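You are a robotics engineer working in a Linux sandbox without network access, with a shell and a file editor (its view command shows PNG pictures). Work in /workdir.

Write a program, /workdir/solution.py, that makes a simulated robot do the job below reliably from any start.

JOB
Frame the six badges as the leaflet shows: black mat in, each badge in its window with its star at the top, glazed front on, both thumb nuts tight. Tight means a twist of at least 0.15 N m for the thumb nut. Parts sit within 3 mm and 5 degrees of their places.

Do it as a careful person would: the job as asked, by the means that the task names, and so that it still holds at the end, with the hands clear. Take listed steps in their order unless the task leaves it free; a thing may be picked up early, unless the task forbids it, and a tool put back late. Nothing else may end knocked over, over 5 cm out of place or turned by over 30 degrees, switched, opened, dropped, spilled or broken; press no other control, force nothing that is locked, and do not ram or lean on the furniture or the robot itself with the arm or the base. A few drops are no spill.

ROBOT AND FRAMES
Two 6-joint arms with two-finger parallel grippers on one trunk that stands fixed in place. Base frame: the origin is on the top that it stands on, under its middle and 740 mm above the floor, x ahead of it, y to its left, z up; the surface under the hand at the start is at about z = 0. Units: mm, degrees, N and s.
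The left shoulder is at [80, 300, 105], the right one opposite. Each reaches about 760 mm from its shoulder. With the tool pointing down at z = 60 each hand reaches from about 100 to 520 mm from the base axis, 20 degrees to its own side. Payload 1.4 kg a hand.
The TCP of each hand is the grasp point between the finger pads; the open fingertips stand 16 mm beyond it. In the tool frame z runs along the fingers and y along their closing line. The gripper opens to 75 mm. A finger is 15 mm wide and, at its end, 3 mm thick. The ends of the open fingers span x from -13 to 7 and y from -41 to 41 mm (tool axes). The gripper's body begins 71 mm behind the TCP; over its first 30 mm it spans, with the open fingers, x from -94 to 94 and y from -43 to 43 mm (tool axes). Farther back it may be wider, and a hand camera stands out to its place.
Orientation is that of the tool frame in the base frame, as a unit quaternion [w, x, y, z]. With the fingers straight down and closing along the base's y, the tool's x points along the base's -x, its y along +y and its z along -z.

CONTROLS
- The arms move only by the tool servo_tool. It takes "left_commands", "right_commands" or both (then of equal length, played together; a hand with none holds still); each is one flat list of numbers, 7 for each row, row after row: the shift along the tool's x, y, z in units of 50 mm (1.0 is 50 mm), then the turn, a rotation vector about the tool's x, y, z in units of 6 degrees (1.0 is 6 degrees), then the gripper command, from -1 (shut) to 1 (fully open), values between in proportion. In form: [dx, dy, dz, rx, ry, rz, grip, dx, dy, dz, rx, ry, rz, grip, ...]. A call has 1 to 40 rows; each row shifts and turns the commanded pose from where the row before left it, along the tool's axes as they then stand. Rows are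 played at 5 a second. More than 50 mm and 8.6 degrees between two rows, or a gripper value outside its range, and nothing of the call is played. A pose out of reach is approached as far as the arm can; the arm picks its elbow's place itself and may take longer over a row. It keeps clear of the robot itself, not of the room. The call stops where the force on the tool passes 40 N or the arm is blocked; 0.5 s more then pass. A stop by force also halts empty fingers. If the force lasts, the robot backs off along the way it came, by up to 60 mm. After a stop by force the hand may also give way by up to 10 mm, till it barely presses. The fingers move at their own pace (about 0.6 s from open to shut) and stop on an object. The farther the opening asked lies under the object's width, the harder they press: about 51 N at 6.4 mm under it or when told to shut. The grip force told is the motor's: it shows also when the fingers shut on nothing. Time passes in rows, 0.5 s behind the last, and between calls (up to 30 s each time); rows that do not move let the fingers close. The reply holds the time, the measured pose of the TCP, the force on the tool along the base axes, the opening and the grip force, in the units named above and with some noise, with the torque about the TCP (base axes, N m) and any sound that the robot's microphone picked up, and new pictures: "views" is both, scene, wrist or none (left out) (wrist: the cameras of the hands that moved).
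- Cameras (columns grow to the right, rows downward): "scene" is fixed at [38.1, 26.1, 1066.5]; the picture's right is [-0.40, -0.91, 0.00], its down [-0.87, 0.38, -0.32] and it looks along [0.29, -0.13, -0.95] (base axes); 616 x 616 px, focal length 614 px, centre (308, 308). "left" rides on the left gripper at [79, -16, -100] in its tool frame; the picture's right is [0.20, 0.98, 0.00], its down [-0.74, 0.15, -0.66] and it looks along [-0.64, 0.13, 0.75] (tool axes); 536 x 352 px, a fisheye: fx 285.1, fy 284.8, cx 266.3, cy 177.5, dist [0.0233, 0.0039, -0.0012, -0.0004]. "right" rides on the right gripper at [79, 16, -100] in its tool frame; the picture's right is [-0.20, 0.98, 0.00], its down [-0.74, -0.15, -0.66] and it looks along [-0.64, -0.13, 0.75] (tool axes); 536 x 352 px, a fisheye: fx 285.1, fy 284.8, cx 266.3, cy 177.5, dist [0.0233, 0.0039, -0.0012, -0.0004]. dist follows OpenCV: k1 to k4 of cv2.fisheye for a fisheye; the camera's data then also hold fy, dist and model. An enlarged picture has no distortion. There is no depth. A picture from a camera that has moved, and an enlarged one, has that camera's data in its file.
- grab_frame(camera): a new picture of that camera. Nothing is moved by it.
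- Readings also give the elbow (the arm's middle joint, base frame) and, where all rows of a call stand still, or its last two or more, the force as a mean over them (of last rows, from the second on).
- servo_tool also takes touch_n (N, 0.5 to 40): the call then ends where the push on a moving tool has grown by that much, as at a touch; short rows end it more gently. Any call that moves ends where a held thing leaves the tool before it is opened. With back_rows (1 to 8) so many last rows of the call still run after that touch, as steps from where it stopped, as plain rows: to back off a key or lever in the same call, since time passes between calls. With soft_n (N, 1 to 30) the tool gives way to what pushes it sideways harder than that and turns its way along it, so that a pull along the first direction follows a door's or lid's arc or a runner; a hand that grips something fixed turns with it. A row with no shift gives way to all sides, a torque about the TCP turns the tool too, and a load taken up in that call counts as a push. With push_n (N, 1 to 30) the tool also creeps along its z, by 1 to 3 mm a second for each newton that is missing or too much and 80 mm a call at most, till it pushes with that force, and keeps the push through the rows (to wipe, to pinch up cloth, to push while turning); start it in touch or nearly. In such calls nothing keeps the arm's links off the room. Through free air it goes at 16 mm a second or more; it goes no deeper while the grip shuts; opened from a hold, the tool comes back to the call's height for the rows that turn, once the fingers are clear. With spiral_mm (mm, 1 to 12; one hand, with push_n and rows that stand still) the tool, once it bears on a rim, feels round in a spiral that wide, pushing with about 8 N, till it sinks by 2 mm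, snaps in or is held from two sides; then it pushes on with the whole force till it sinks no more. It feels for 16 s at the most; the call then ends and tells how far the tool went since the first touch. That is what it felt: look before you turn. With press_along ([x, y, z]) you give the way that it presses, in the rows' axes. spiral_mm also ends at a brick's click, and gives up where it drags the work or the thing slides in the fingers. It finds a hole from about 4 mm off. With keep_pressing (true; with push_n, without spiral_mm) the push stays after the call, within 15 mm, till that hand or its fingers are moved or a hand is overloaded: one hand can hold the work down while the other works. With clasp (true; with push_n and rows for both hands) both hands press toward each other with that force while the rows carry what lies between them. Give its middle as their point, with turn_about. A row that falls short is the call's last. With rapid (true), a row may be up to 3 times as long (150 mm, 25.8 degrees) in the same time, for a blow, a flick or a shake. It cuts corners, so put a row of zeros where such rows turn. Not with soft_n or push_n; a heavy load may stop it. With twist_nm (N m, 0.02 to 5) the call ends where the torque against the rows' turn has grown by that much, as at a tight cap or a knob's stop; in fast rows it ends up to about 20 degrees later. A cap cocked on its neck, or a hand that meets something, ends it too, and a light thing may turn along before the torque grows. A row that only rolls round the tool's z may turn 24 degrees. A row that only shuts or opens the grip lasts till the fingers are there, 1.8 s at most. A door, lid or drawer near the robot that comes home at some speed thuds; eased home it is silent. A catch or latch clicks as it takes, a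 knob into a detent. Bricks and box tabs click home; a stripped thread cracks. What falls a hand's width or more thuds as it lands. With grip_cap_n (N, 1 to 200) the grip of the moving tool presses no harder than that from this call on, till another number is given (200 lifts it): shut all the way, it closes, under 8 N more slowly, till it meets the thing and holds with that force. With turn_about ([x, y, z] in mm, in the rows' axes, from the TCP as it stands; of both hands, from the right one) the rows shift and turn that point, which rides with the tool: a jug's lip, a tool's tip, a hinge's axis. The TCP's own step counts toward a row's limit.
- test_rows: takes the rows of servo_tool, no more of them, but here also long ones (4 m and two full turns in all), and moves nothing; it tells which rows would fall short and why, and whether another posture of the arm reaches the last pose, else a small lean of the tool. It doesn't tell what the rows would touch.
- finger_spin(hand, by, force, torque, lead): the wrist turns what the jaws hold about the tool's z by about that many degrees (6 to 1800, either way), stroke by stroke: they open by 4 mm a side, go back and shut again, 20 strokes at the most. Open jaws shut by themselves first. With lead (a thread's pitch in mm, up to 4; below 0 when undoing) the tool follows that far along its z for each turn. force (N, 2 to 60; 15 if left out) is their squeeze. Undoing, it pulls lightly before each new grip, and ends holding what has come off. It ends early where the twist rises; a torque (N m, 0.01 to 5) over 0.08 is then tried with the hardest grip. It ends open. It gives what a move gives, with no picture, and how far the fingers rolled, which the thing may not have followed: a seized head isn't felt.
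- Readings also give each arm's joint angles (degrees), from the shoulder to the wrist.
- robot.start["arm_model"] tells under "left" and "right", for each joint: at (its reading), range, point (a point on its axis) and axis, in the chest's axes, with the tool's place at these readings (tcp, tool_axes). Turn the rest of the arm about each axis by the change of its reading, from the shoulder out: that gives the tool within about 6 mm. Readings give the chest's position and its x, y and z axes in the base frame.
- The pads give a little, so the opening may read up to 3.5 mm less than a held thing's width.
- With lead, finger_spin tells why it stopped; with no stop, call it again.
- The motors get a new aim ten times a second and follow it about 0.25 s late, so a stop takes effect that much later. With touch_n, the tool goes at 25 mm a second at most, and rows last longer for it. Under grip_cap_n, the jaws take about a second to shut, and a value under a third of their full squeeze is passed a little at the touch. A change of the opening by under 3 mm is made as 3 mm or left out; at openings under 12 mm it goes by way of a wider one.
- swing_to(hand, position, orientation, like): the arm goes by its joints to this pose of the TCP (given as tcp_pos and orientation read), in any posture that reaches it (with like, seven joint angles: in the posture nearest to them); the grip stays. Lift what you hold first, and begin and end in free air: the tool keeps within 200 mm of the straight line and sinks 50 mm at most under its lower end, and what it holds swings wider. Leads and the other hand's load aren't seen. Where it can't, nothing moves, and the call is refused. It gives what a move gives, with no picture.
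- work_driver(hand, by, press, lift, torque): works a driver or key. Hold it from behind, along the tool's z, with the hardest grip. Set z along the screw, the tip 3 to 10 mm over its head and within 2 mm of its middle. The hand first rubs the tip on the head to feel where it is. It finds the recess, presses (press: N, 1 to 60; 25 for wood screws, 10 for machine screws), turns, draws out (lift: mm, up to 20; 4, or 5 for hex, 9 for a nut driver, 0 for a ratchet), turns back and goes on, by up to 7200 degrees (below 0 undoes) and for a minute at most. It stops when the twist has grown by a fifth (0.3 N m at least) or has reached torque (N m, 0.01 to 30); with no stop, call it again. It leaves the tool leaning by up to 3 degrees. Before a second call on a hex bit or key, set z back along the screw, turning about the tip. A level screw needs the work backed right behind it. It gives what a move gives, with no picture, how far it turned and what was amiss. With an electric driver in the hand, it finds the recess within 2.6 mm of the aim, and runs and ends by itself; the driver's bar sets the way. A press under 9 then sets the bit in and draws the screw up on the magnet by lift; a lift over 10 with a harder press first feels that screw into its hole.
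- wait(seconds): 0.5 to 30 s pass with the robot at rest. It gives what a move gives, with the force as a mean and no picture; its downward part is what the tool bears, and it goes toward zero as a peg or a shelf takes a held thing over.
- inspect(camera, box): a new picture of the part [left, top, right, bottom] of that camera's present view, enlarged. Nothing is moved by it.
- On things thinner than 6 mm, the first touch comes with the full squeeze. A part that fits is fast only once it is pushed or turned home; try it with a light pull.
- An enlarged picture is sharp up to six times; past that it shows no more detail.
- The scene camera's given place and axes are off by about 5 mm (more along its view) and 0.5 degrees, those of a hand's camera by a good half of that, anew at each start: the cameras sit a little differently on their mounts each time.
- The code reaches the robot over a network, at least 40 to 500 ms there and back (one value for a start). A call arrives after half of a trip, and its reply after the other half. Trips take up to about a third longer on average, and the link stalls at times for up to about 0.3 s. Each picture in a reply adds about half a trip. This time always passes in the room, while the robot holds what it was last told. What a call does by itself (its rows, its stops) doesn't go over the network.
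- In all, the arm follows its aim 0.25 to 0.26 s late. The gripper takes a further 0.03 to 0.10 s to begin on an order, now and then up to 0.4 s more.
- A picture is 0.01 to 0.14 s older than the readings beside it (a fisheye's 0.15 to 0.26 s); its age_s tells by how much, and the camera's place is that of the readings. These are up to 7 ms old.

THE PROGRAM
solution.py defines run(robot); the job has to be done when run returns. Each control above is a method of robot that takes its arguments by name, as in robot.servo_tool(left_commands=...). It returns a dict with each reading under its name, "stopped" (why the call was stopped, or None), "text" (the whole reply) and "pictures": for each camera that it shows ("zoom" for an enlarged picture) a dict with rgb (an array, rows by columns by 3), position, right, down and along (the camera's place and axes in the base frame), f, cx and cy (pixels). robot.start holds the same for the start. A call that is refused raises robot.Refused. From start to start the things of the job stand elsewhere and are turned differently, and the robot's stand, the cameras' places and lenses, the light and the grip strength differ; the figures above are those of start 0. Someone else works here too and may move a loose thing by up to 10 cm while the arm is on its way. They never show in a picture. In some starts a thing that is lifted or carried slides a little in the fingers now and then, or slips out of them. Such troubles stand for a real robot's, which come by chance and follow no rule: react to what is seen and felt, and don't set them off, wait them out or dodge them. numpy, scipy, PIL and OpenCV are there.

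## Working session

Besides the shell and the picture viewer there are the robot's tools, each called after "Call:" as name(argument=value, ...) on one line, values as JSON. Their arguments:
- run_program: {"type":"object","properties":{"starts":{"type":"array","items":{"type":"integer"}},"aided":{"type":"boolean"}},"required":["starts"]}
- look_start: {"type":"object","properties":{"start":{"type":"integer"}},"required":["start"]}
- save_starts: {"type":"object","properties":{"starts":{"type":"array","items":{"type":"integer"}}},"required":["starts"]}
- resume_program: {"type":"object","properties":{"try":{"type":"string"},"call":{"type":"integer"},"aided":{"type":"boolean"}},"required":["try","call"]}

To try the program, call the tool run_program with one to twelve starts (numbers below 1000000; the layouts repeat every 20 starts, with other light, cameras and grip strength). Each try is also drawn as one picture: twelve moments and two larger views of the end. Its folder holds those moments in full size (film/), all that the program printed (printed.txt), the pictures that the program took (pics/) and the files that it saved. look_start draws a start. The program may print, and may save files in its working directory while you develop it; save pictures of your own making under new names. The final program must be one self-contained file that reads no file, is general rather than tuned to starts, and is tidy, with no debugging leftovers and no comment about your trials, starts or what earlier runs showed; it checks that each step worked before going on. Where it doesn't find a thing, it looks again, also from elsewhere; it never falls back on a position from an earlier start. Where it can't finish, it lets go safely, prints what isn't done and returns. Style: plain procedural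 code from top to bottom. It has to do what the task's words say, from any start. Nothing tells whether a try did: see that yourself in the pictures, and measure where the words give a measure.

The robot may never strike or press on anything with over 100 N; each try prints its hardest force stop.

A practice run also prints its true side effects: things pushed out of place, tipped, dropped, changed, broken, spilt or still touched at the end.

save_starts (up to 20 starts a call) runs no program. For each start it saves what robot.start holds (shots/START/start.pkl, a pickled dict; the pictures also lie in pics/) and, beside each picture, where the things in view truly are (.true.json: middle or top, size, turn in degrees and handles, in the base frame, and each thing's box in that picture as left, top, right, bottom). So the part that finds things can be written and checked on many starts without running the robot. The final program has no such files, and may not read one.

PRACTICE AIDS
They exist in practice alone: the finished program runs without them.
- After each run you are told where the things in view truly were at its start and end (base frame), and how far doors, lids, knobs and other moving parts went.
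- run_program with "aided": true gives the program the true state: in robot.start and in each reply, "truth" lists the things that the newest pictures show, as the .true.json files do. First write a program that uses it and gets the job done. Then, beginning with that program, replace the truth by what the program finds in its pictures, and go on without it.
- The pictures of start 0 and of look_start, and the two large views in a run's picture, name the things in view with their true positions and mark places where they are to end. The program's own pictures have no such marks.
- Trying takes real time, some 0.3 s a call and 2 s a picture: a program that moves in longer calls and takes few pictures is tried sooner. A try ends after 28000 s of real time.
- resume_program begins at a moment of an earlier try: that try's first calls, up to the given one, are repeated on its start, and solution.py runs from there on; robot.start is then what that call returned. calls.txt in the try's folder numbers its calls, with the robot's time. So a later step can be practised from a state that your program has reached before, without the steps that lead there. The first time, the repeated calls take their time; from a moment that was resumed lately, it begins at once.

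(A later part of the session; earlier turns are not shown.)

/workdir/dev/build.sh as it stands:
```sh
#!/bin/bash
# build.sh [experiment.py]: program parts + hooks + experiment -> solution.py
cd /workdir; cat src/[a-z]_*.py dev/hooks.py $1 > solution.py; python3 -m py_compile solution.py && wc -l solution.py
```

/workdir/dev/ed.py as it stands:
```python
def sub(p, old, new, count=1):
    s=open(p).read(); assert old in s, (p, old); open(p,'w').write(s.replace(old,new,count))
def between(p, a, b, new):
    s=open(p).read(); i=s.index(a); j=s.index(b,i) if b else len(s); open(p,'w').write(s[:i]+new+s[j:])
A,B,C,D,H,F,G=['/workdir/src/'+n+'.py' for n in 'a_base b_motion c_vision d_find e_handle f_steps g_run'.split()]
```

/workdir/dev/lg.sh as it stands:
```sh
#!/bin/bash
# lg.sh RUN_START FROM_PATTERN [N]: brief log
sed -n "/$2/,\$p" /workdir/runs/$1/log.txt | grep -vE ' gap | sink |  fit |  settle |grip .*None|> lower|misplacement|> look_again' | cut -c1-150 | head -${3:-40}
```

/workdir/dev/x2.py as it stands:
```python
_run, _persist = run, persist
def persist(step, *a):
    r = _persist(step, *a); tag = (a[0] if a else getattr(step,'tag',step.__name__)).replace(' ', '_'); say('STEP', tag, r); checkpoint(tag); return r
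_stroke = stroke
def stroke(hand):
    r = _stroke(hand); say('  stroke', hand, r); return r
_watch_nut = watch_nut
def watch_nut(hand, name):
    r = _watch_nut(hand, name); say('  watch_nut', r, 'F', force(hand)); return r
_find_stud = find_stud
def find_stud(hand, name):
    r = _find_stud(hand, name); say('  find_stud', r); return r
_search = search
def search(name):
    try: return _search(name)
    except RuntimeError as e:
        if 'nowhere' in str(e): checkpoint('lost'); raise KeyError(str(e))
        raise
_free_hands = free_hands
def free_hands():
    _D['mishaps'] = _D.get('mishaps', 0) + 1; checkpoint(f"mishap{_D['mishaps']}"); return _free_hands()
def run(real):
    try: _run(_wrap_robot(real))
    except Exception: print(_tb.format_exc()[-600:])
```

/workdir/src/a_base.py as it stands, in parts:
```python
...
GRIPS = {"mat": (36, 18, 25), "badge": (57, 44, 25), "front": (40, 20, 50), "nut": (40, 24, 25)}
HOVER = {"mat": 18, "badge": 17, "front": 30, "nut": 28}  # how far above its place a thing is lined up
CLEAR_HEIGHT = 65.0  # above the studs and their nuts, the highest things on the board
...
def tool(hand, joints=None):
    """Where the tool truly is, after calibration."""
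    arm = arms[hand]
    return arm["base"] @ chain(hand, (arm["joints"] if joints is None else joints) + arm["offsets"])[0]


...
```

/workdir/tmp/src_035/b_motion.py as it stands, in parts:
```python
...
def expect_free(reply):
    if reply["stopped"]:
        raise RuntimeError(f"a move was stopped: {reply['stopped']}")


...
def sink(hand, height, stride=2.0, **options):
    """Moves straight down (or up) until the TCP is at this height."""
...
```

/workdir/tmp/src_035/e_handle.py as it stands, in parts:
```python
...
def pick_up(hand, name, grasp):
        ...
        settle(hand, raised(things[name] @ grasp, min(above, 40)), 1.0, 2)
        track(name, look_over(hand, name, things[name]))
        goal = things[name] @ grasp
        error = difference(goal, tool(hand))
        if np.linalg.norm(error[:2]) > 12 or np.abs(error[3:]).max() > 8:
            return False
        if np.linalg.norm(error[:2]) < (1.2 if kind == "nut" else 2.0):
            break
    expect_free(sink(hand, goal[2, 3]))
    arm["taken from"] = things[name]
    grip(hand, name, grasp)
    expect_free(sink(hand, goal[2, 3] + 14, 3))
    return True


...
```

View /workdir/tmp/a.png

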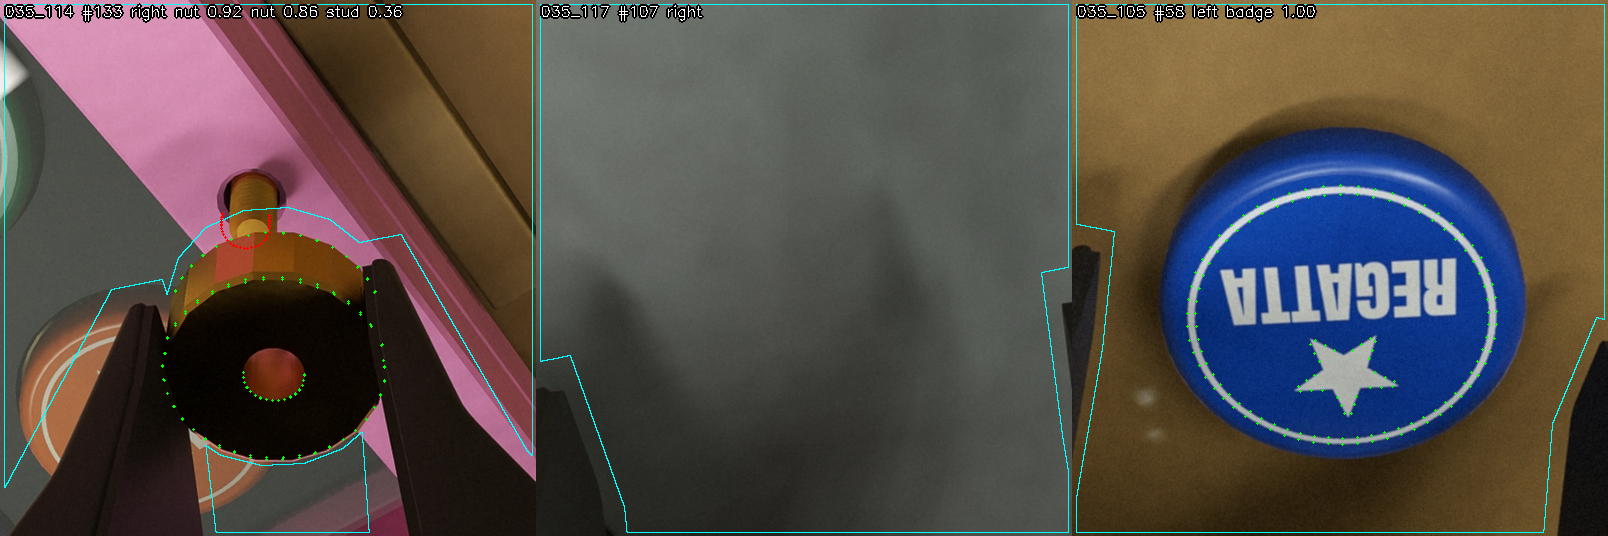

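```bash
cd /workdir/dev; python3 - <<'E'
from ed import *
sub(A,'"front": 30, "nut": 28}','"front": 30, "nut": 32}')
sub(H,'''    expect_free(sink(hand, goal[2, 3]))
    arm["taken from"]''','''    expect_free(sink(hand, goal[2, 3]))
    if tool(hand)[2, 3] > goal[2, 3] + 2.8:
        expect_free(sink(hand, goal[2, 3] + 1))
    arm["taken from"]''')
E
python3 t30.py | tail -30; cd ..; dev/lg.sh 035_start115 "left the tool" 30; dev/lg.sh 035_start118 "left the tool" 30
```

```text
35 028_start72 [342.  51.] r4 r0 r0 -- r0 r0 r12 l0 l0 --
35 028_start73 [288.  59.] r0 l0 r0 r0 r0 r0 r0 l0 l0 --
35 028_start74 [338.  51.] r0 l0 r0 -- r0 r0 r0 l0 l0 --
35 028_start75 [343.  66.] r0 r0 r0 -- r0 r0 r0 l0 l0 --
35 028_start76 [336.  66.] r2 l0 r0 -- r0 r0 r0 l0 l0 --
35 028_start77 [333.  56.] r0 l0 r0 -- r0 r0 r0 l0 l0 --
35 028_start78 [337.  73.] r2 r0 r0 -- r0 r0 r0 l0 l0 --
35 028_start79 [339.  53.] r2 r0 r0 -- r0 r0 r0 l0 l0 --
35 028_start80 [338.  22.] r0 r0 r0 r0 r0 r0 r0 l0 l0 --
35 028_start81 [291.  13.] r0 r0 r0 r0 r0 r0 r0 l0 l0 --
35 028_start83 [342. 161.] r10 l0 -- l0 r0 -- l0 l0 l0 l0
35 028_start87 [297.  65.] r0 r0 r0 r0 r0 r0 r0 l0 l0 --
35 026_start40 [340.  20.] r0 r0 r0 r0 r0 r0 r0 l0 l0 --
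35 026_start41 [288.  -9.] r0 r0 r0 r0 r0 r0 r0 l0 l0 --
35 026_start42 [346.  52.] r0 r0 r0 -- r0 r0 r0 l0 l0 --
35 026_start43 [339. 165.] r10 l0 -- l0 r0 -- l0 l0 l0 l0
35 026_start44 [338.  58.] r2 r0 r0 -- r0 r0 r0 l0 l0 --
35 026_start45 [340. 156.] r12 l0 -- l0 r0 -- l0 l0 l0 l0
35 026_start46 [335.   1.] r0 r0 r0 r2 r0 r0 r0 l0 l0 --
35 026_start47 [296.  68.] r0 r0 r0 r0 r0 r0 r0 l0 l0 --
35 026_start49 [333. 171.] r12 l0 -- l0 r0 -- l0 -- l0 l0
35 026_start51 [294.  65.] r0 r0 r0 r0 r0 r0 r0 l0 l0 --
35 026_start52 [340.  47.] r4 r0 r0 -- r0 r0 -- l0 l0 --
35 026_start53 [283.  61.] r0 r0 r0 r0 r0 r0 r0 l0 l0 --
35 relays 40
[ 60  163s] !! servo_tool {} | stopped in row 9 (right hand): the held thing left the tool; the commanded pose is now the measured one gaps 75.0 0.0
[ 60  163s]   LAG right 160 [ 18.39  21.23 -31.31  10.82  -0.36  19.27] at [ 37.88  32.8   69.92  71.85  88.16 -52.19]
[ 60  163s] XX put_mat a move was stopped: stopped in row 9 (right hand): the held thing left the tool; the commanded pose is now the measured one
[ 60  163s] == checkpoint mishap1 real 268
[ 63  169s] > search mat
[ 66  174s]   spot 21 mat True [ 433.67 -130.11   22.98    1.73    0.54   -3.49]
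[ 66  174s] > find_box_again False
[ 68  184s]   LAG left 18 [ 0.21 -1.53 -1.92  1.56  0.75  0.51] at [39.28 31.65 69.97 77.98 89.53 -2.05]
[ 69  184s]   spot 22 box True [346.61  68.2   27.09  -0.02   0.17  -3.21]
[ 69  184s] > put_mat
[ 69  184s]   choose_grasp mat [346.58  68.19  17.09  -0.02   0.17  -3.21] False -> right [ -0.  -0.  10.   0. 180. -90.]
[ 69  184s] > pick_up right mat [ -0.  -0.  10.   0. 180. -90.]
[ 73  200s]   spot 23 mat True [ 432.79 -128.06   21.28    3.04    0.24   -2.44]
[ 91  242s] STEP put_mat True
[ 91  242s] == checkpoint put_mat real 373
[ 91  242s] > put_badge green
[ 91  242s] > search green
[ 93  248s]   spot 28 green True [ 266.43 -132.82   21.22   -0.01    0.03   18.73]
[ 96  255s]   spot 29 green True [ 268.6  -124.97   18.02   -0.4     0.45   17.44]
[ 96  255s]   choose_grasp green [376.7    6.94  24.09   0.04  -0.26  -2.83] False -> right [  -0.     -0.     10.3   155.88   90.   -150.  ]
[ 96  255s] > pick_up right green [  -0.     -0.     10.3   155.88   90.   -150.  ]
[ 99  261s]   spot 30 green True [ 268.57 -122.01   18.87   -0.42    0.31   17.53]
[118  307s] STEP green True
[118  307s] == checkpoint green real 461
[118  307s] > put_badge yellow
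[118  307s]   choose_grasp yellow [377.8   68.53  22.56   0.04  -0.26  -2.83] False -> right [ -0.     0.    10.3  173.87 -46.59 165.  ]
[118  307s] > pick_up right yellow [ -0.     0.    10.3  173.87 -46.59 165.  ]
[121  314s]   spot 34 yellow True [ 329.79 -262.84   17.48   -0.88    0.64  -52.73]
[137  351s] STEP yellow True
[137  351s] == checkpoint yellow real 523
[607 1400s] !! servo_tool {'twist_nm': 0.3} | stopped in row 9 (right hand): the held thing left the tool; the commanded pose is now the measured one 
[607 1400s]   LAG right 17 [-11.26  -8.01  12.45  -6.52  -2.63 158.04] at [ 45.38  30.19  79.38  73.5   91.54 -47.42]
[608 1401s] XX put_nut a move was stopped: stopped in row 9 (right hand): the held thing left the tool; the commanded pose is now the measured one
[608 1401s] == checkpoint mishap8 real 2457
[609 1403s] > find_box_again True
[613 1415s]   spot 172 front True [334.3   68.53  41.87   0.11   0.28  -0.15]
[613 1415s] > put_nut right nut
[625 1448s]   stroke right None
[632 1466s] !! servo_tool {'twist_nm': 0.3} | stopped in row 4 (right hand): the torque grew by the amount asked; the commanded pose is now the measur
[633 1468s]   stroke right 13.022123879692657
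[639 1477s] !! servo_tool {'twist_nm': 0.3} | stopped in row 4 (right hand): the torque grew by the amount asked; the commanded pose is now the measur
[640 1478s]   stroke right 12.179414140862434
[640 1478s] STEP right_nut True
[640 1478s] == checkpoint right_nut real 2593
[640 1478s] == checkpoint mishap9 real 2593
```

```bash
cd /workdir; dev/build.sh dev/x2.py; python3 -c "import ast;ast.parse(open('solution.py').read())"; rm -rf tmp/src_036; cp -r src tmp/src_036
```

```text
1707 solution.py
```

Call:
run_program(starts=[121,122,123,124,125,126,127,129,131,132,133,138])

```text
start 121: the program ran to its end; ended at 1310 s after 540 calls; force stops 0; side effects: none; picture: runs/036_start121/film.png
truly, at the start (base frame, mm): window mat middle [409.0, -252.0, 21.0], turned -90.0 degrees; glazed front middle [389.0, 268.0, 27.0], turned -90.0 degrees; red souvenir badge middle [225.0, -252.0, 20.0], turned -55.0 degrees; yellow souvenir badge middle [295.0, -322.0, 20.0], turned -140.0 degrees; green souvenir badge middle [225.0, -182.0, 20.0], turned -70.0 degrees; blue souvenir badge middle [295.0, -182.0, 20.0], turned -115.0 degrees; purple souvenir badge middle [225.0, -322.0, 20.0], turned -30.0 degrees; orange souvenir badge middle [295.0, -252.0, 20.0], turned -130.0 degrees; thumb nut middle [242.0, 225.0, 16.0], turned -90.0 degrees; thumb nut middle [242.0, 305.0, 16.0], turned -90.0 degrees; badge frame work board middle [337.0, 10.0, 10.0], turned -90.0 degrees; shadow box middle [292.0, 10.0, 30.0], turned -90.0 degrees; badge frame leaflet middle [597.0, 37.0, 133.0], turned -91.0 degrees
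truly, at the end (base frame, mm): window mat middle [292.0, 10.0, 17.0], turned -91.0 degrees; glazed front middle [293.0, 9.0, 34.0], turned -91.0 degrees; yellow souvenir badge middle [324.0, 10.0, 19.0], turned -91.0 degrees; green souvenir badge middle [322.0, -52.0, 19.0], turned -91.0 degrees; purple souvenir badge middle [262.0, 11.0, 19.0], turned -92.0 degrees; orange souvenir badge middle [261.0, -51.0, 19.0], turned -91.0 degrees; thumb nut middle [291.0, -96.0, 49.0], turned -74.0 degrees; thumb nut middle [294.0, 114.0, 49.0], turned -37.0 degrees; shadow box middle [292.0, 9.0, 30.0], turned -91.0 degrees; badge frame work board middle [337.0, 10.0, 10.0], turned -90.0 degrees
The badges are framed.

start 122: the program ran to its end; ended at 1496 s after 642 calls; force stops 0; side effects: none; picture: runs/036_start122/film.png
truly, at the start (base frame, mm): window mat middle [459.0, -202.0, 21.0], turned -90.0 degrees; glazed front middle [439.0, 318.0, 27.0], turned -90.0 degrees; red souvenir badge middle [275.0, -202.0, 20.0], turned -55.0 degrees; yellow souvenir badge middle [345.0, -272.0, 20.0], turned -140.0 degrees; green souvenir badge middle [275.0, -132.0, 20.0], turned -70.0 degrees; blue souvenir badge middle [345.0, -132.0, 20.0], turned -115.0 degrees; purple souvenir badge middle [275.0, -272.0, 20.0], turned -30.0 degrees; orange souvenir badge middle [345.0, -202.0, 20.0], turned -130.0 degrees; thumb nut middle [292.0, 275.0, 16.0], turned -90.0 degrees; thumb nut middle [292.0, 355.0, 16.0], turned -90.0 degrees; badge frame work board middle [387.0, 60.0, 10.0], turned -90.0 degrees; shadow box middle [342.0, 60.0, 30.0], turned -90.0 degrees; badge frame leaflet middle [649.0, 7.0, 133.0], turned -90.0 degrees
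truly, at the end (base frame, mm): window mat middle [342.0, 59.0, 17.0], turned -90.0 degrees; glazed front middle [344.0, 58.0, 34.0], turned -90.0 degrees; red souvenir badge middle [372.0, 120.0, 19.0], turned -90.0 degrees; yellow souvenir badge middle [374.0, 58.0, 19.0], turned -91.0 degrees; green souvenir badge middle [374.0, -3.0, 19.0], turned -91.0 degrees; blue souvenir badge middle [312.0, 121.0, 19.0], turned -91.0 degrees; purple souvenir badge middle [311.0, 58.0, 19.0], turned -90.0 degrees; orange souvenir badge middle [312.0, -3.0, 19.0], turned -90.0 degrees; thumb nut middle [343.0, 164.0, 49.0], turned -5.0 degrees; thumb nut middle [343.0, -46.0, 49.0], turned -154.0 degrees; shadow box middle [343.0, 59.0, 30.0], turned -90.0 degrees; badge frame work board middle [387.0, 59.0, 10.0], turned -90.0 degrees
Trouble: the green badge could not be lined up with its window.
Trouble: a move was stopped: stopped in row 4 (left hand): the held thing left the tool; the commanded pose is now the measured one.
Trouble: a move was stopped: stopped in row 6 (left hand): the held thing left the tool; the commanded pose is now the measured one.
The badges are framed.

start 123: the program ran to its end; ended at 1444 s after 579 calls; force stops 0; side effects: none; picture: runs/036_start123/film.png
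truly, at the start (base frame, mm): window mat middle [459.0, -102.0, 21.0], turned -90.0 degrees; glazed front middle [439.0, 418.0, 27.0], turned -90.0 degrees; red souvenir badge middle [275.0, -102.0, 20.0], turned -55.0 degrees; yellow souvenir badge middle [345.0, -172.0, 20.0], turned -140.0 degrees; green souvenir badge middle [275.0, -32.0, 20.0], turned -70.0 degrees; blue souvenir badge middle [345.0, -32.0, 20.0], turned -115.0 degrees; purple souvenir badge middle [275.0, -172.0, 20.0], turned -30.0 degrees; orange souvenir badge middle [345.0, -102.0, 20.0], turned -130.0 degrees; thumb nut middle [292.0, 375.0, 16.0], turned -90.0 degrees; thumb nut middle [292.0, 455.0, 16.0], turned -90.0 degrees; badge frame work board middle [387.0, 160.0, 10.0], turned -90.0 degrees; shadow box middle [342.0, 160.0, 30.0], turned -90.0 degrees; badge frame leaflet middle [644.0, 150.0, 133.0], turned -91.0 degrees
truly, at the end (base frame, mm): window mat middle [342.0, 159.0, 17.0], turned -91.0 degrees; glazed front middle [343.0, 159.0, 34.0], turned -91.0 degrees; red souvenir badge middle [374.0, 220.0, 19.0], turned -90.0 degrees; yellow souvenir badge middle [372.0, 158.0, 19.0], turned -91.0 degrees; green souvenir badge middle [371.0, 97.0, 19.0], turned -90.0 degrees; blue souvenir badge middle [312.0, 221.0, 19.0], turned -91.0 degrees; purple souvenir badge middle [310.0, 159.0, 19.0], turned -90.0 degrees; orange souvenir badge middle [309.0, 99.0, 19.0], turned -88.0 degrees; thumb nut middle [340.0, 54.0, 49.0], turned -38.0 degrees; thumb nut middle [343.0, 264.0, 49.0], turned -30.0 degrees; shadow box middle [342.0, 159.0, 30.0], turned -91.0 degrees; badge frame work board middle [387.0, 160.0, 10.0], turned -90.0 degrees; badge frame leaflet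 middle [644.0, 150.0, 133.0], turned -91.0 degrees
Trouble: the green badge could not be lined up with its window.
The badges are framed.

start 124: the program ran to its end; ended at 1425 s after 623 calls; force stops 0; side effects: none; picture: runs/036_start124/film.png
truly, at the start (base frame, mm): window mat middle [459.0, -202.0, 21.0], turned -90.0 degrees; glazed front middle [439.0, 318.0, 27.0], turned -90.0 degrees; red souvenir badge middle [275.0, -202.0, 20.0], turned -55.0 degrees; yellow souvenir badge middle [345.0, -272.0, 20.0], turned -140.0 degrees; green souvenir badge middle [275.0, -132.0, 20.0], turned -70.0 degrees; blue souvenir badge middle [345.0, -132.0, 20.0], turned -115.0 degrees; purple souvenir badge middle [275.0, -272.0, 20.0], turned -30.0 degrees; orange souvenir badge middle [345.0, -202.0, 20.0], turned -130.0 degrees; thumb nut middle [292.0, 275.0, 16.0], turned -90.0 degrees; thumb nut middle [292.0, 355.0, 16.0], turned -90.0 degrees; badge frame work board middle [387.0, 60.0, 10.0], turned -90.0 degrees; shadow box middle [342.0, 60.0, 30.0], turned -90.0 degrees; badge frame leaflet middle [642.0, 28.0, 133.0], turned -90.0 degrees
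truly, at the end (base frame, mm): window mat middle [343.0, 59.0, 17.0], turned -90.0 degrees; glazed front middle [343.0, 58.0, 34.0], turned -90.0 degrees; red souvenir badge middle [373.0, 120.0, 19.0], turned -90.0 degrees; yellow souvenir badge middle [374.0, 58.0, 19.0], turned -90.0 degrees; green souvenir badge middle [373.0, -3.0, 19.0], turned -89.0 degrees; blue souvenir badge middle [311.0, 119.0, 19.0], turned -88.0 degrees; purple souvenir badge middle [311.0, 58.0, 19.0], turned -90.0 degrees; orange souvenir badge middle [312.0, -2.0, 19.0], turned -91.0 degrees; thumb nut middle [343.0, 164.0, 49.0], turned -16.0 degrees; thumb nut middle [342.0, -46.0, 49.0], turned -112.0 degrees; shadow box middle [343.0, 59.0, 30.0], turned -90.0 degrees; badge frame work board middle [387.0, 59.0, 10.0], turned -90.0 degrees
The badges are framed.

start 125: the program ran to its end; ended at 1538 s after 600 calls; force stops 0; side effects: none; picture: runs/036_start125/film.png
truly, at the start (base frame, mm): window mat middle [459.0, -102.0, 21.0], turned -90.0 degrees; glazed front middle [439.0, 418.0, 27.0], turned -90.0 degrees; red souvenir badge middle [275.0, -102.0, 20.0], turned -55.0 degrees; yellow souvenir badge middle [345.0, -172.0, 20.0], turned -140.0 degrees; green souvenir badge middle [275.0, -32.0, 20.0], turned -70.0 degrees; blue souvenir badge middle [345.0, -32.0, 20.0], turned -115.0 degrees; purple souvenir badge middle [275.0, -172.0, 20.0], turned -30.0 degrees; orange souvenir badge middle [345.0, -102.0, 20.0], turned -130.0 degrees; thumb nut middle [292.0, 375.0, 16.0], turned -90.0 degrees; thumb nut middle [292.0, 455.0, 16.0], turned -90.0 degrees; badge frame work board middle [387.0, 160.0, 10.0], turned -90.0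 degrees; shadow box middle [342.0, 160.0, 30.0], turned -90.0 degrees; badge frame leaflet middle [642.0, 160.0, 133.0], turned -90.0 degrees
truly, at the end (base frame, mm): window mat middle [342.0, 160.0, 17.0], turned -91.0 degrees; glazed front middle [343.0, 159.0, 34.0], turned -91.0 degrees; red souvenir badge middle [374.0, 220.0, 19.0], turned -88.0 degrees; yellow souvenir badge middle [373.0, 159.0, 19.0], turned -91.0 degrees; green souvenir badge middle [372.0, 98.0, 19.0], turned -91.0 degrees; blue souvenir badge middle [311.0, 220.0, 19.0], turned -91.0 degrees; purple souvenir badge middle [311.0, 161.0, 19.0], turned -91.0 degrees; orange souvenir badge middle [310.0, 100.0, 19.0], turned -91.0 degrees; thumb nut middle [343.0, 264.0, 49.0], turned -14.0 degrees; thumb nut middle [341.0, 54.0, 49.0], turned -76.0 degrees; shadow box middle [342.0, 159.0, 30.0], turned -91.0 degrees; badge frame work board middle [387.0, 160.0, 10.0], turned -90.0 degrees
Trouble: a move was stopped: stopped in row 3 (left hand): the held thing left the tool; the commanded pose is now the measured one.
The badges are framed.

start 126: the program ran to its end; ended at 1287 s after 547 calls; force stops 0; side effects: none; picture: runs/036_start126/film.png
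truly, at the start (base frame, mm): window mat middle [459.0, -252.0, 21.0], turned -90.0 degrees; glazed front middle [439.0, 268.0, 27.0], turned -90.0 degrees; red souvenir badge middle [275.0, -252.0, 20.0], turned -55.0 degrees; yellow souvenir badge middle [345.0, -322.0, 20.0], turned -140.0 degrees; green souvenir badge middle [275.0, -182.0, 20.0], turned -70.0 degrees; blue souvenir badge middle [345.0, -182.0, 20.0], turned -115.0 degrees; purple souvenir badge middle [275.0, -322.0, 20.0], turned -30.0 degrees; orange souvenir badge middle [345.0, -252.0, 20.0], turned -130.0 degrees; thumb nut middle [292.0, 225.0, 16.0], turned -90.0 degrees; thumb nut middle [292.0, 305.0, 16.0], turned -90.0 degrees; badge frame work board middle [387.0, 10.0, 10.0], turned -90.0 degrees; shadow box middle [342.0, 10.0, 30.0], turned -90.0 degrees; badge frame leaflet middle [642.0, 10.0, 133.0], turned -90.0 degrees
truly, at the end (base frame, mm): window mat middle [342.0, 10.0, 17.0], turned -91.0 degrees; glazed front middle [343.0, 9.0, 34.0], turned -90.0 degrees; red souvenir badge middle [374.0, 71.0, 19.0], turned -90.0 degrees; yellow souvenir badge middle [372.0, 10.0, 19.0], turned -91.0 degrees; green souvenir badge middle [373.0, -51.0, 19.0], turned -90.0 degrees; blue souvenir badge middle [311.0, 72.0, 19.0], turned -90.0 degrees; purple souvenir badge middle [312.0, 12.0, 19.0], turned -91.0 degrees; orange souvenir badge middle [311.0, -50.0, 19.0], turned -91.0 degrees; thumb nut middle [341.0, -96.0, 49.0], turned -63.0 degrees; thumb nut middle [343.0, 114.0, 49.0], turned -29.0 degrees; shadow box middle [342.0, 9.0, 30.0], turned -91.0 degrees; badge frame work board middle [387.0, 10.0, 10.0], turned -90.0 degrees
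The badges are framed.

start 127: the program ran to its end; ended at 1440 s after 526 calls; force stops 0; side effects: none; picture: runs/036_start127/film.png
truly, at the start (base frame, mm): window mat middle [409.0, -202.0, 21.0], turned -90.0 degrees; glazed front middle [389.0, 318.0, 27.0], turned -90.0 degrees; red souvenir badge middle [225.0, -202.0, 20.0], turned -55.0 degrees; yellow souvenir badge middle [295.0, -272.0, 20.0], turned -140.0 degrees; green souvenir badge middle [225.0, -132.0, 20.0], turned -70.0 degrees; blue souvenir badge middle [295.0, -132.0, 20.0], turned -115.0 degrees; purple souvenir badge middle [225.0, -272.0, 20.0], turned -30.0 degrees; orange souvenir badge middle [295.0, -202.0, 20.0], turned -130.0 degrees; thumb nut middle [242.0, 275.0, 16.0], turned -90.0 degrees; thumb nut middle [242.0, 355.0, 16.0], turned -90.0 degrees; badge frame work board middle [337.0, 60.0, 10.0], turned -90.0 degrees; shadow box middle [292.0, 60.0, 30.0], turned -90.0 degrees; badge frame leaflet middle [592.0, 60.0, 133.0], turned -90.0 degrees
truly, at the end (base frame, mm): window mat middle [292.0, 59.0, 17.0], turned -91.0 degrees; glazed front middle [293.0, 59.0, 34.0], turned -91.0 degrees; red souvenir badge middle [323.0, 120.0, 19.0], turned -91.0 degrees; green souvenir badge middle [323.0, -2.0, 19.0], turned -91.0 degrees; orange souvenir badge middle [260.0, -2.0, 19.0], turned -91.0 degrees; thumb nut middle [291.0, -46.0, 49.0], turned -69.0 degrees; thumb nut middle [293.0, 164.0, 49.0], turned -44.0 degrees; shadow box middle [292.0, 59.0, 30.0], turned -91.0 degrees; badge frame work board middle [337.0, 60.0, 10.0], turned -90.0 degrees
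The badges are framed.

start 129: the program ran to its end; ended at 1236 s after 526 calls; force stops 0; side effects: none; picture: runs/036_start129/film.png
truly, at the start (base frame, mm): window mat middle [459.0, -102.0, 21.0], turned -90.0 degrees; glazed front middle [439.0, 418.0, 27.0], turned -90.0 degrees; red souvenir badge middle [275.0, -102.0, 20.0], turned -55.0 degrees; yellow souvenir badge middle [345.0, -172.0, 20.0], turned -140.0 degrees; green souvenir badge middle [275.0, -32.0, 20.0], turned -70.0 degrees; blue souvenir badge middle [345.0, -32.0, 20.0], turned -115.0 degrees; purple souvenir badge middle [275.0, -172.0, 20.0], turned -30.0 degrees; orange souvenir badge middle [345.0, -102.0, 20.0], turned -130.0 degrees; thumb nut middle [292.0, 375.0, 16.0], turned -90.0 degrees; thumb nut middle [292.0, 455.0, 16.0], turned -90.0 degrees; badge frame work board middle [387.0, 160.0, 10.0], turned -90.0 degrees; shadow box middle [342.0, 160.0, 30.0], turned -90.0 degrees; badge frame leaflet middle [642.0, 160.0, 133.0], turned -90.0 degrees
truly, at the end (base frame, mm): window mat middle [342.0, 159.0, 17.0], turned -91.0 degrees; glazed front middle [343.0, 159.0, 34.0], turned -91.0 degrees; red souvenir badge middle [374.0, 219.0, 19.0], turned -90.0 degrees; yellow souvenir badge middle [372.0, 159.0, 19.0], turned -90.0 degrees; green souvenir badge middle [372.0, 98.0, 19.0], turned -90.0 degrees; blue souvenir badge middle [311.0, 221.0, 19.0], turned -91.0 degrees; purple souvenir badge middle [310.0, 160.0, 19.0], turned -91.0 degrees; orange souvenir badge middle [310.0, 99.0, 19.0], turned -91.0 degrees; thumb nut middle [343.0, 264.0, 49.0], turned -12.0 degrees; thumb nut middle [341.0, 54.0, 49.0], turned -107.0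 degrees; shadow box middle [342.0, 159.0, 30.0], turned -91.0 degrees; badge frame work board middle [387.0, 160.0, 10.0], turned -90.0 degrees; badge frame leaflet middle [642.0, 160.0, 133.0], turned -90.0 degrees
The badges are framed.

start 131: the program ran to its end; ended at 1260 s after 509 calls; force stops 0; side effects: none; picture: runs/036_start131/film.png
truly, at the start (base frame, mm): window mat middle [409.0, -202.0, 21.0], turned -90.0 degrees; glazed front middle [389.0, 318.0, 27.0], turned -90.0 degrees; red souvenir badge middle [225.0, -202.0, 20.0], turned -55.0 degrees; yellow souvenir badge middle [295.0, -272.0, 20.0], turned -140.0 degrees; green souvenir badge middle [225.0, -132.0, 20.0], turned -70.0 degrees; blue souvenir badge middle [295.0, -132.0, 20.0], turned -115.0 degrees; purple souvenir badge middle [225.0, -272.0, 20.0], turned -30.0 degrees; orange souvenir badge middle [295.0, -202.0, 20.0], turned -130.0 degrees; thumb nut middle [242.0, 275.0, 16.0], turned -90.0 degrees; thumb nut middle [242.0, 355.0, 16.0], turned -90.0 degrees; badge frame work board middle [337.0, 60.0, 10.0], turned -90.0 degrees; shadow box middle [292.0, 60.0, 30.0], turned -90.0 degrees; badge frame leaflet middle [592.0, 60.0, 133.0], turned -90.0 degrees
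truly, at the end (base frame, mm): window mat middle [292.0, 60.0, 17.0], turned -90.0 degrees; glazed front middle [293.0, 58.0, 34.0], turned -90.0 degrees; green souvenir badge middle [322.0, -1.0, 19.0], turned -89.0 degrees; purple souvenir badge middle [261.0, 60.0, 19.0], turned -91.0 degrees; orange souvenir badge middle [260.0, -1.0, 19.0], turned -91.0 degrees; thumb nut middle [292.0, -46.0, 49.0], turned -71.0 degrees; thumb nut middle [293.0, 164.0, 49.0], turned -37.0 degrees; shadow box middle [292.0, 59.0, 30.0], turned -90.0 degrees; badge frame work board middle [337.0, 60.0, 10.0], turned -90.0 degrees; badge frame leaflet middle [592.0, 60.0, 133.0], turned -90.0 degrees
Trouble: the front has shifted in the hand.
The badges are framed.

start 132: the program ran to its end; ended at 1898 s after 774 calls; force stops 0; side effects: none; picture: runs/036_start132/film.png
truly, at the start (base frame, mm): window mat middle [459.0, -202.0, 21.0], turned -90.0 degrees; glazed front middle [439.0, 318.0, 27.0], turned -90.0 degrees; red souvenir badge middle [275.0, -202.0, 20.0], turned -55.0 degrees; yellow souvenir badge middle [345.0, -272.0, 20.0], turned -140.0 degrees; green souvenir badge middle [275.0, -132.0, 20.0], turned -70.0 degrees; blue souvenir badge middle [345.0, -132.0, 20.0], turned -115.0 degrees; purple souvenir badge middle [275.0, -272.0, 20.0], turned -30.0 degrees; orange souvenir badge middle [345.0, -202.0, 20.0], turned -130.0 degrees; thumb nut middle [292.0, 275.0, 16.0], turned -90.0 degrees; thumb nut middle [292.0, 355.0, 16.0], turned -90.0 degrees; badge frame work board middle [387.0, 60.0, 10.0], turned -90.0 degrees; shadow box middle [342.0, 60.0, 30.0], turned -90.0 degrees; badge frame leaflet middle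 [642.0, 60.0, 133.0], turned -90.0 degrees
truly, at the end (base frame, mm): window mat middle [342.0, 60.0, 17.0], turned -91.0 degrees; glazed front middle [342.0, 60.0, 34.0], turned -91.0 degrees; red souvenir badge middle [374.0, 121.0, 19.0], turned -89.0 degrees; yellow souvenir badge middle [373.0, 60.0, 19.0], turned -90.0 degrees; green souvenir badge middle [371.0, -1.0, 19.0], turned -90.0 degrees; blue souvenir badge middle [312.0, 122.0, 19.0], turned -91.0 degrees; purple souvenir badge middle [311.0, 61.0, 19.0], turned -91.0 degrees; orange souvenir badge middle [309.0, 1.0, 19.0], turned -91.0 degrees; thumb nut middle [340.0, -45.0, 49.0], turned -40.0 degrees; thumb nut middle [343.0, 165.0, 49.0], turned 146.0 degrees; shadow box middle [342.0, 60.0, 30.0], turned -91.0 degrees; badge frame work board middle [387.0, 60.0, 10.0], turned -90.0 degrees
Trouble: the left nut is not on its stud.
Trouble: the right hand does not see the nut in the other.
Trouble: the right nut is not on its stud.
The badges are framed.

start 133: the program ran to its end; ended at 1516 s after 557 calls; force stops 0; side effects: none; picture: runs/036_start133/film.png
truly, at the start (base frame, mm): window mat middle [409.0, -202.0, 21.0], turned -90.0 degrees; glazed front middle [389.0, 318.0, 27.0], turned -90.0 degrees; red souvenir badge middle [225.0, -202.0, 20.0], turned -55.0 degrees; yellow souvenir badge middle [295.0, -272.0, 20.0], turned -140.0 degrees; green souvenir badge middle [225.0, -132.0, 20.0], turned -70.0 degrees; blue souvenir badge middle [295.0, -132.0, 20.0], turned -115.0 degrees; purple souvenir badge middle [225.0, -272.0, 20.0], turned -30.0 degrees; orange souvenir badge middle [295.0, -202.0, 20.0], turned -130.0 degrees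; thumb nut middle [242.0, 275.0, 16.0], turned -90.0 degrees; thumb nut middle [242.0, 355.0, 16.0], turned -90.0 degrees; badge frame work board middle [337.0, 60.0, 10.0], turned -90.0 degrees; shadow box middle [292.0, 60.0, 30.0], turned -90.0 degrees; badge frame leaflet middle [592.0, 60.0, 133.0], turned -90.0 degrees
truly, at the end (base frame, mm): window mat middle [293.0, 60.0, 17.0], turned -91.0 degrees; glazed front middle [293.0, 61.0, 34.0], turned -91.0 degrees; red souvenir badge middle [323.0, 121.0, 19.0], turned -89.0 degrees; yellow souvenir badge middle [324.0, 60.0, 19.0], turned -89.0 degrees; green souvenir badge middle [322.0, -2.0, 19.0], turned -90.0 degrees; blue souvenir badge middle [262.0, 122.0, 19.0], turned -91.0 degrees; purple souvenir badge middle [261.0, 60.0, 19.0], turned -91.0 degrees; orange souvenir badge middle [260.0, 0.0, 19.0], turned -89.0 degrees; thumb nut middle [293.0, 165.0, 49.0], turned -20.0 degrees; thumb nut middle [291.0, -45.0, 49.0], turned -125.0 degrees; shadow box middle [292.0, 60.0, 30.0], turned -91.0 degrees; badge frame work board middle [337.0, 60.0, 10.0], turned -90.0 degrees; badge frame leaflet middle [592.0, 60.0, 133.0], turned -90.0 degrees
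Trouble: a move was stopped: stopped in row 6 (right hand): the held thing left the tool; the commanded pose is now the measured one.
Trouble: a move was stopped: stopped in row 6 (left hand): the held thing left the tool; the commanded pose is now the measured one.
The badges are framed.

start 138: the program ran to its end; ended at 1474 s after 614 calls; force stops 0; side effects: none; picture: runs/036_start138/film.png
truly, at the start (base frame, mm): window mat middle [459.0, -202.0, 21.0], turned -90.0 degrees; glazed front middle [439.0, 318.0, 27.0], turned -90.0 degrees; red souvenir badge middle [275.0, -202.0, 20.0], turned -55.0 degrees; yellow souvenir badge middle [345.0, -272.0, 20.0], turned -140.0 degrees; green souvenir badge middle [275.0, -132.0, 20.0], turned -70.0 degrees; blue souvenir badge middle [345.0, -132.0, 20.0], turned -115.0 degrees; purple souvenir badge middle [275.0, -272.0, 20.0], turned -30.0 degrees; orange souvenir badge middle [345.0, -202.0, 20.0], turned -130.0 degrees; thumb nut middle [292.0, 275.0, 16.0], turned -90.0 degrees; thumb nut middle [292.0, 355.0, 16.0], turned -90.0 degrees; badge frame work board middle [387.0, 60.0, 10.0], turned -90.0 degrees; shadow box middle [342.0, 60.0, 30.0], turned -90.0 degrees; badge frame leaflet middle [642.0, 60.0, 133.0], turned -90.0 degrees
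truly, at the end (base frame, mm): window mat middle [342.0, 60.0, 17.0], turned -91.0 degrees; glazed front middle [343.0, 60.0, 34.0], turned -91.0 degrees; red souvenir badge middle [374.0, 121.0, 19.0], turned -91.0 degrees; yellow souvenir badge middle [373.0, 59.0, 19.0], turned -91.0 degrees; green souvenir badge middle [372.0, -1.0, 19.0], turned -91.0 degrees; blue souvenir badge middle [311.0, 122.0, 19.0], turned -91.0 degrees; purple souvenir badge middle [310.0, 60.0, 19.0], turned -91.0 degrees; orange souvenir badge middle [310.0, 0.0, 19.0], turned -91.0 degrees; thumb nut middle [340.0, -45.0, 49.0], turned -67.0 degrees; thumb nut middle [343.0, 165.0, 49.0], turned -31.0 degrees; shadow box middle [342.0, 60.0, 30.0], turned -91.0 degrees; badge frame work board middle [387.0, 60.0, 10.0], turned -90.0 degrees
Trouble: a move was stopped: stopped in row 23 (right hand): the held thing left the tool; the commanded pose is now the measured one.
Trouble: a move was stopped: stopped in row 12 (right hand): the held thing left the tool; the commanded pose is now the measured one.
Trouble: a move was stopped: stopped in row 20 (right hand): the held thing left the tool; the commanded pose is now the measured one.
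The badges are framed.
```

```bash
cd /workdir; for s in 122 123; do grep -B9 -m1 "XX.*lined up" runs/036_start$s/log.txt | cut -c1-190; echo; done; grep -B8 -m1 "XX.*shifted" runs/036_start131/log.txt | cut -c1-190; echo; grep -B22 "XX.*not on its stud" runs/036_start132/log.txt | cut -c1-170; grep "stroke" runs/036_start132/log.txt | awk '{print $(NF-1),$NF}' | tr '\n' ';'
```

```text
[ 83  195s]   settle right [ 268.99 -134.15   42.55 -121.4  -132.64 -132.47] 1.0 2 -> [ 0.6   1.04  1.08  0.4  -0.17  0.05]
[ 84  195s]   fit [28] badge [ 268.22 -135.77   21.73   -0.26    0.29   17.54] d [-0.72 -1.61  0.31 -0.2  -0.02  0.01] q 1.00
[ 85  198s]   sink right 41.5->32.0 err [-0.17  1.23  1.04  0.08 -0.22 -0.  ] F [ 0.5 -1.3  2.3]
[ 86  199s]   gap right 0 -> 42.5 22.1
[ 87  201s]   sink right 32.1->46.0 err [ 0.34  0.27  1.7   0.04 -0.11 -0.26] F [ 0.8  0.1 -2.8]
[ 90  210s]   settle right [ 376.78   -7.12   50.59  159.77   82.35 -152.73] 2.0 3 22 -> [-0.1  -0.46 -2.84 -0.3  -0.05 -0.33]
[ 91  210s]   fit [29] badge [375.92  -7.27  43.2   -0.12   0.06  -2.04] d [ 0.12 -0.05  0.11 -0.36  0.14  0.41] q 1.00
[ 91  210s]   fit [29] window [374.24  -7.1   16.2   -0.06  -0.14  -2.78] d [-1.45  0.63 -2.05  0.   -0.03  0.  ] q 1.00
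[ 97  225s]   settle right [ 375.19   -6.51   39.44  160.58   81.32 -153.14] 0.7 6 22 -> [ 1.98 -0.43  1.74  0.38  0.04 -0.13]
[ 97  225s] XX put_badge the green badge could not be lined up with its window

[ 95  246s]   settle left [272.07 -23.48  43.83 159.2  -83.62 152.29] 1.0 2 -> [ 0.52 -0.01 -0.1  -0.21  0.08  0.01]
[ 96  246s]   fit [34] badge [272.06 -23.21  22.64  -0.01   0.04  17.29] d [ 0.02  0.29 -0.07  0.12 -0.1   0.  ] q 1.00
[ 97  248s]   sink left 43.9->32.9 err [-0.94 -0.29  1.49 -0.11  0.03 -0.  ] F [ 0.4 -0.8  1.6]
[ 98  250s]   gap left 0 -> 42.5 21.3
[ 99  252s]   sink left 33.5->46.9 err [ 0.7  -0.07  1.62 -0.25 -0.05  0.11] F [-0.1  0.4 -3.3]
[102  260s]   settle left [ 371.6   106.99   50.39 -121.31  132.86  132.4 ] 2.0 3 22 -> [ 0.8   0.57  1.95 -0.11 -0.21  0.1 ]
[103  260s]   fit [35] badge [371.69 105.46  37.6   -0.03   0.11  -2.57] d [ 0.01  0.01  0.04 -0.02  0.03  0.23] q 1.00
[103  260s]   fit [35] window [374.32 105.76  16.79  -0.1   -0.15  -2.71] d [ 1.79 -0.24 -0.73  0.01 -0.02  0.  ] q 0.98
[109  277s]   settle left [ 373.38  106.74   40.62 -120.74  133.33  132.16] 0.7 6 22 -> [-1.76  0.96 -2.2   0.25  0.23  0.28]
[109  277s] XX put_badge the green badge could not be lined up with its window

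[209  469s]   fit [64] front [386.98 328.71  33.31   0.67   0.35  -0.62] d [-0.46  0.06 -0.31 -0.05  0.1   0.35] q 0.99
[210  472s]   sink left 55.4->40.8 err [-0.07 -0.25  0.88 -0.    0.16  0.  ] F [1.  1.1 1.1]
[211  473s]   gap left 0 -> 19.5 54.3
[212  474s]   sink left 41.1->54.8 err [-3.84  0.55  0.24  0.08  0.73  0.17] F [-0.6  0.7 -4.9]
[215  484s]   settle left [ 213.12   70.59   83.15   -3.7  -179.61   88.82] 2.0 3 115 -> [-0.55  0.34 -0.66  0.03 -0.17 -0.16]
[216  484s]   fit [65] front [288.43  70.78  75.01  -0.38  -2.91  -1.3 ] d [-0.17  1.18 -1.06 -0.66 -3.18 -0.68] q 0.59
[216  484s]   fit [65] front [288.51  70.24  74.75  -0.41  -3.05  -1.31] d [-0.1   0.64 -1.33 -0.69 -3.33 -0.68] q 0.60
[216  484s]   fit [65] front [287.77  70.66  75.25   1.72   0.04  -0.88] d [-0.84  1.06 -0.82  1.43 -0.23 -0.24] q 0.38
[216  484s] XX put_front the front has shifted in the hand

[281  611s]   find_stud [-1.54  0.79 -0.  ]
[287  628s]   settle left [ 336.41  153.96   72.49  -17.2  -178.95  -95.49] 0.4 6 12 -> [ 1.91  0.11  0.21 -0.17 -0.08  0.12]
[288  628s]   fit [77] front [334.99  48.82  39.02   0.53  -0.1   -1.14] d [-1.04  0.23  0.    0.13  0.04 -0.07] q 0.96
[289  628s]   fit [78] nut [334.64 154.14  64.52  -0.37   2.03  69.58] d [ 0.14 -0.04  0.16 -0.82  1.62  0.01] q 0.85
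[289  628s]   fit [78] nut [334.69 154.09  64.67  -0.98   2.51  69.54] d [ 0.19 -0.08  0.31 -1.42  2.1  -0.03] q 0.87
[289  628s]   fit [78] nut [334.62 154.11  64.52  -0.21   1.79  69.53] d [ 0.12 -0.06  0.17 -0.65  1.38 -0.03] q 0.83
[289  628s]   fit [78] nut [334.56 154.06  64.48   0.46   0.47  69.55] d [ 0.06 -0.11  0.12  0.02  0.05  0.  ] q 0.87
[289  628s]   watch_nut [-2.5   0.4  10.48] F [-0.9  1.3  1. ]
[295  644s]   settle left [ 335.46  154.27   72.6   -17.26 -178.86  -95.51] 0.4 6 12 -> [ 1.17  0.7   1.07 -0.29 -0.23  0.1 ]
[296  644s]   fit [79] front [335.2   48.91  39.28   0.54  -0.06  -1.12] d [0.2  0.09 0.26 0.01 0.04 0.02] q 0.96
[297  644s]   fit [80] nut [334.34 153.77  63.78   0.38   1.77  69.56] d [ 0.03 -0.03  0.06 -0.17  1.07  0.01] q 0.91
[297  644s]   fit [80] nut [334.31 153.69  63.86   0.57   0.73  69.55] d [ 0.   -0.11  0.14  0.01  0.03  0.  ] q 0.87
[297  644s]   watch_nut [-2.92 -0.06  9.58] F [-0.6  1.4  1.8]
[299  650s]   settle left [ 335.64  154.48   72.74  -17.12 -178.9   -95.47] 0.4 6 12 -> [ 0.22 -0.3  -0.78 -0.12  0.38  0.14]
[300  650s]   fit [81] front [335.12  48.74  38.96   0.56  -0.1   -1.17] d [-0.07 -0.17 -0.32  0.02 -0.03 -0.04] q 0.97
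[301  650s]   fit [82] nut [335.61 154.98  65.78  -0.21   1.75  69.56] d [ 0.09  0.11 -0.08 -0.56  1.64 -0.  ] q 0.90
[301  650s]   fit [82] nut [335.51 154.91  65.8    0.36   0.15  69.56] d [-0.01  0.05 -0.05  0.    0.04  0.  ] q 0.88
[301  650s]   watch_nut [-1.72  1.34 11.81] F [-0.4  0.   1.3]
[302  653s]   gap left 29 -> 29.4 0.1
[303  655s]   sink left 72.4->94.4 err [ 0.81 -1.64  5.11 -0.11 -0.57  0.16] F [ 1.2  0.5 -2.4]
[304  656s]   gap left 44 -> 44.3 0.1
[306  658s]   fit [83] front [335.43  51.4   39.84   0.27   0.03  -0.54] d [ 0.31  2.66  0.88 -0.3   0.12  0.63] q 1.00
[307  658s] XX put_nut the left nut is not on its stud
--
[592 1417s]   sink right 32.5->16.4 err [-1.35 -2.    0.7  -0.19  0.09 -0.36] F [1.  0.2 1.8]
[593 1419s]   gap right 0 -> 22.5 20.0
[594 1420s]   sink right 16.9->30.4 err [ 0.93  0.82  1.22 -0.11  0.05  0.  ] F [ 0.  -0.5 -2.4]
[597 1429s]   settle right [ 333.67  -55.26   94.64 -159.31   82.29  -27.32] 2.0 3 12 -> [ 1.22 -0.23  1.7   0.37  0.04 -0.03]
[598 1429s]   fit [156] front [336.98  50.06  40.44  -0.34   0.04  -1.63] d [ 1.25  0.18  0.21  0.16 -0.19 -0.28] q 0.90
[599 1429s]   fit [157] nut [ 334.91  -56.34   89.86   -1.57   -2.55 -147.15] d [ 2.81 -1.55  4.42 -1.74 -2.6   0.01] q 1.00
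[599 1429s]   fit [157] nut [ 332.54  -54.48   86.06    0.18    0.05 -147.19] d [ 0.44  0.32  0.61  0.01 -0.01 -0.  ] q 0.75
[599 1429s]   fit [157] nut [ 332.88  -54.73   86.58    0.08   -0.12 -147.19] d [ 0.79  0.07  1.14 -0.09 -0.17 -0.  ] q 0.73
[599 1429s]   fit [157] nut [ 332.51  -54.45   86.01    0.19    0.05 -147.19] d [ 0.41  0.34  0.56  0.01 -0.   -0.  ] q 0.75
[599 1429s]   fit [157] stud [334.1  -55.51  49.06  -0.34   0.04  -1.63] d [ 0.1  -0.66 -0.    0.   -0.   -0.  ] q 1.00
[599 1429s]   find_stud [ 0.1  -0.66 -0.  ]
[601 1435s]   settle right [ 334.03  -56.05   72.74 -159.26   82.93  -27.51] 0.4 6 12 -> [-0.22  0.01 -0.25  0.07 -0.23 -0.  ]
[602 1435s]   fit [158] front [336.74  50.12  40.05  -0.44   0.01  -1.55] d [-0.24  0.06 -0.38 -0.1  -0.03  0.08] q 0.88
[603 1435s]   fit [159] nut [ 336.61  -57.35   69.8    -1.42   -2.1  -147.38] d [ 2.31 -1.85  3.69 -1.66 -2.49  0.01] q 0.96
[603 1435s]   fit [159] nut [ 334.24  -55.43   66.01    0.26    0.4  -147.41] d [-0.06  0.07 -0.1   0.02  0.01 -0.  ] q 0.77
[603 1435s]   fit [159] nut [ 336.57  -57.28   69.42    0.1     0.08 -147.41] d [ 2.28 -1.78  3.31 -0.14 -0.3  -0.  ] q 0.78
[603 1435s]   fit [159] nut [ 334.23  -55.42   65.99    0.26    0.4  -147.41] d [-0.07  0.08 -0.12  0.02  0.01 -0.  ] q 0.77
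[603 1435s]   watch_nut [ 0.33 -0.69 11.15] F [ 0.5 -0.5  1.2]
[604 1438s]   gap right 29 -> 29.4 0.2
[605 1440s]   sink right 72.7->94.7 err [-0.14  1.81  4.15  0.05 -0.36 -0.01] F [ 1.  -0.2 -2.7]
[606 1441s]   gap right 44 -> 44.3 0.1
[608 1442s]   fit [160] front [335.76  50.85  40.18  -0.28   0.31  -1.45] d [-0.98  0.73  0.13  0.16  0.3   0.09] q 0.88
[609 1442s] XX put_nut the right nut is not on its stud
left None;left None;left None;left None;left None;left None;left None;left None;left None;left 167.58902570594267;left 12.074544123917121;right None;right None;right None;right None;right None;right None;right None;right None;right None;right 166.3319989678856;right 14.290839761729558;
```

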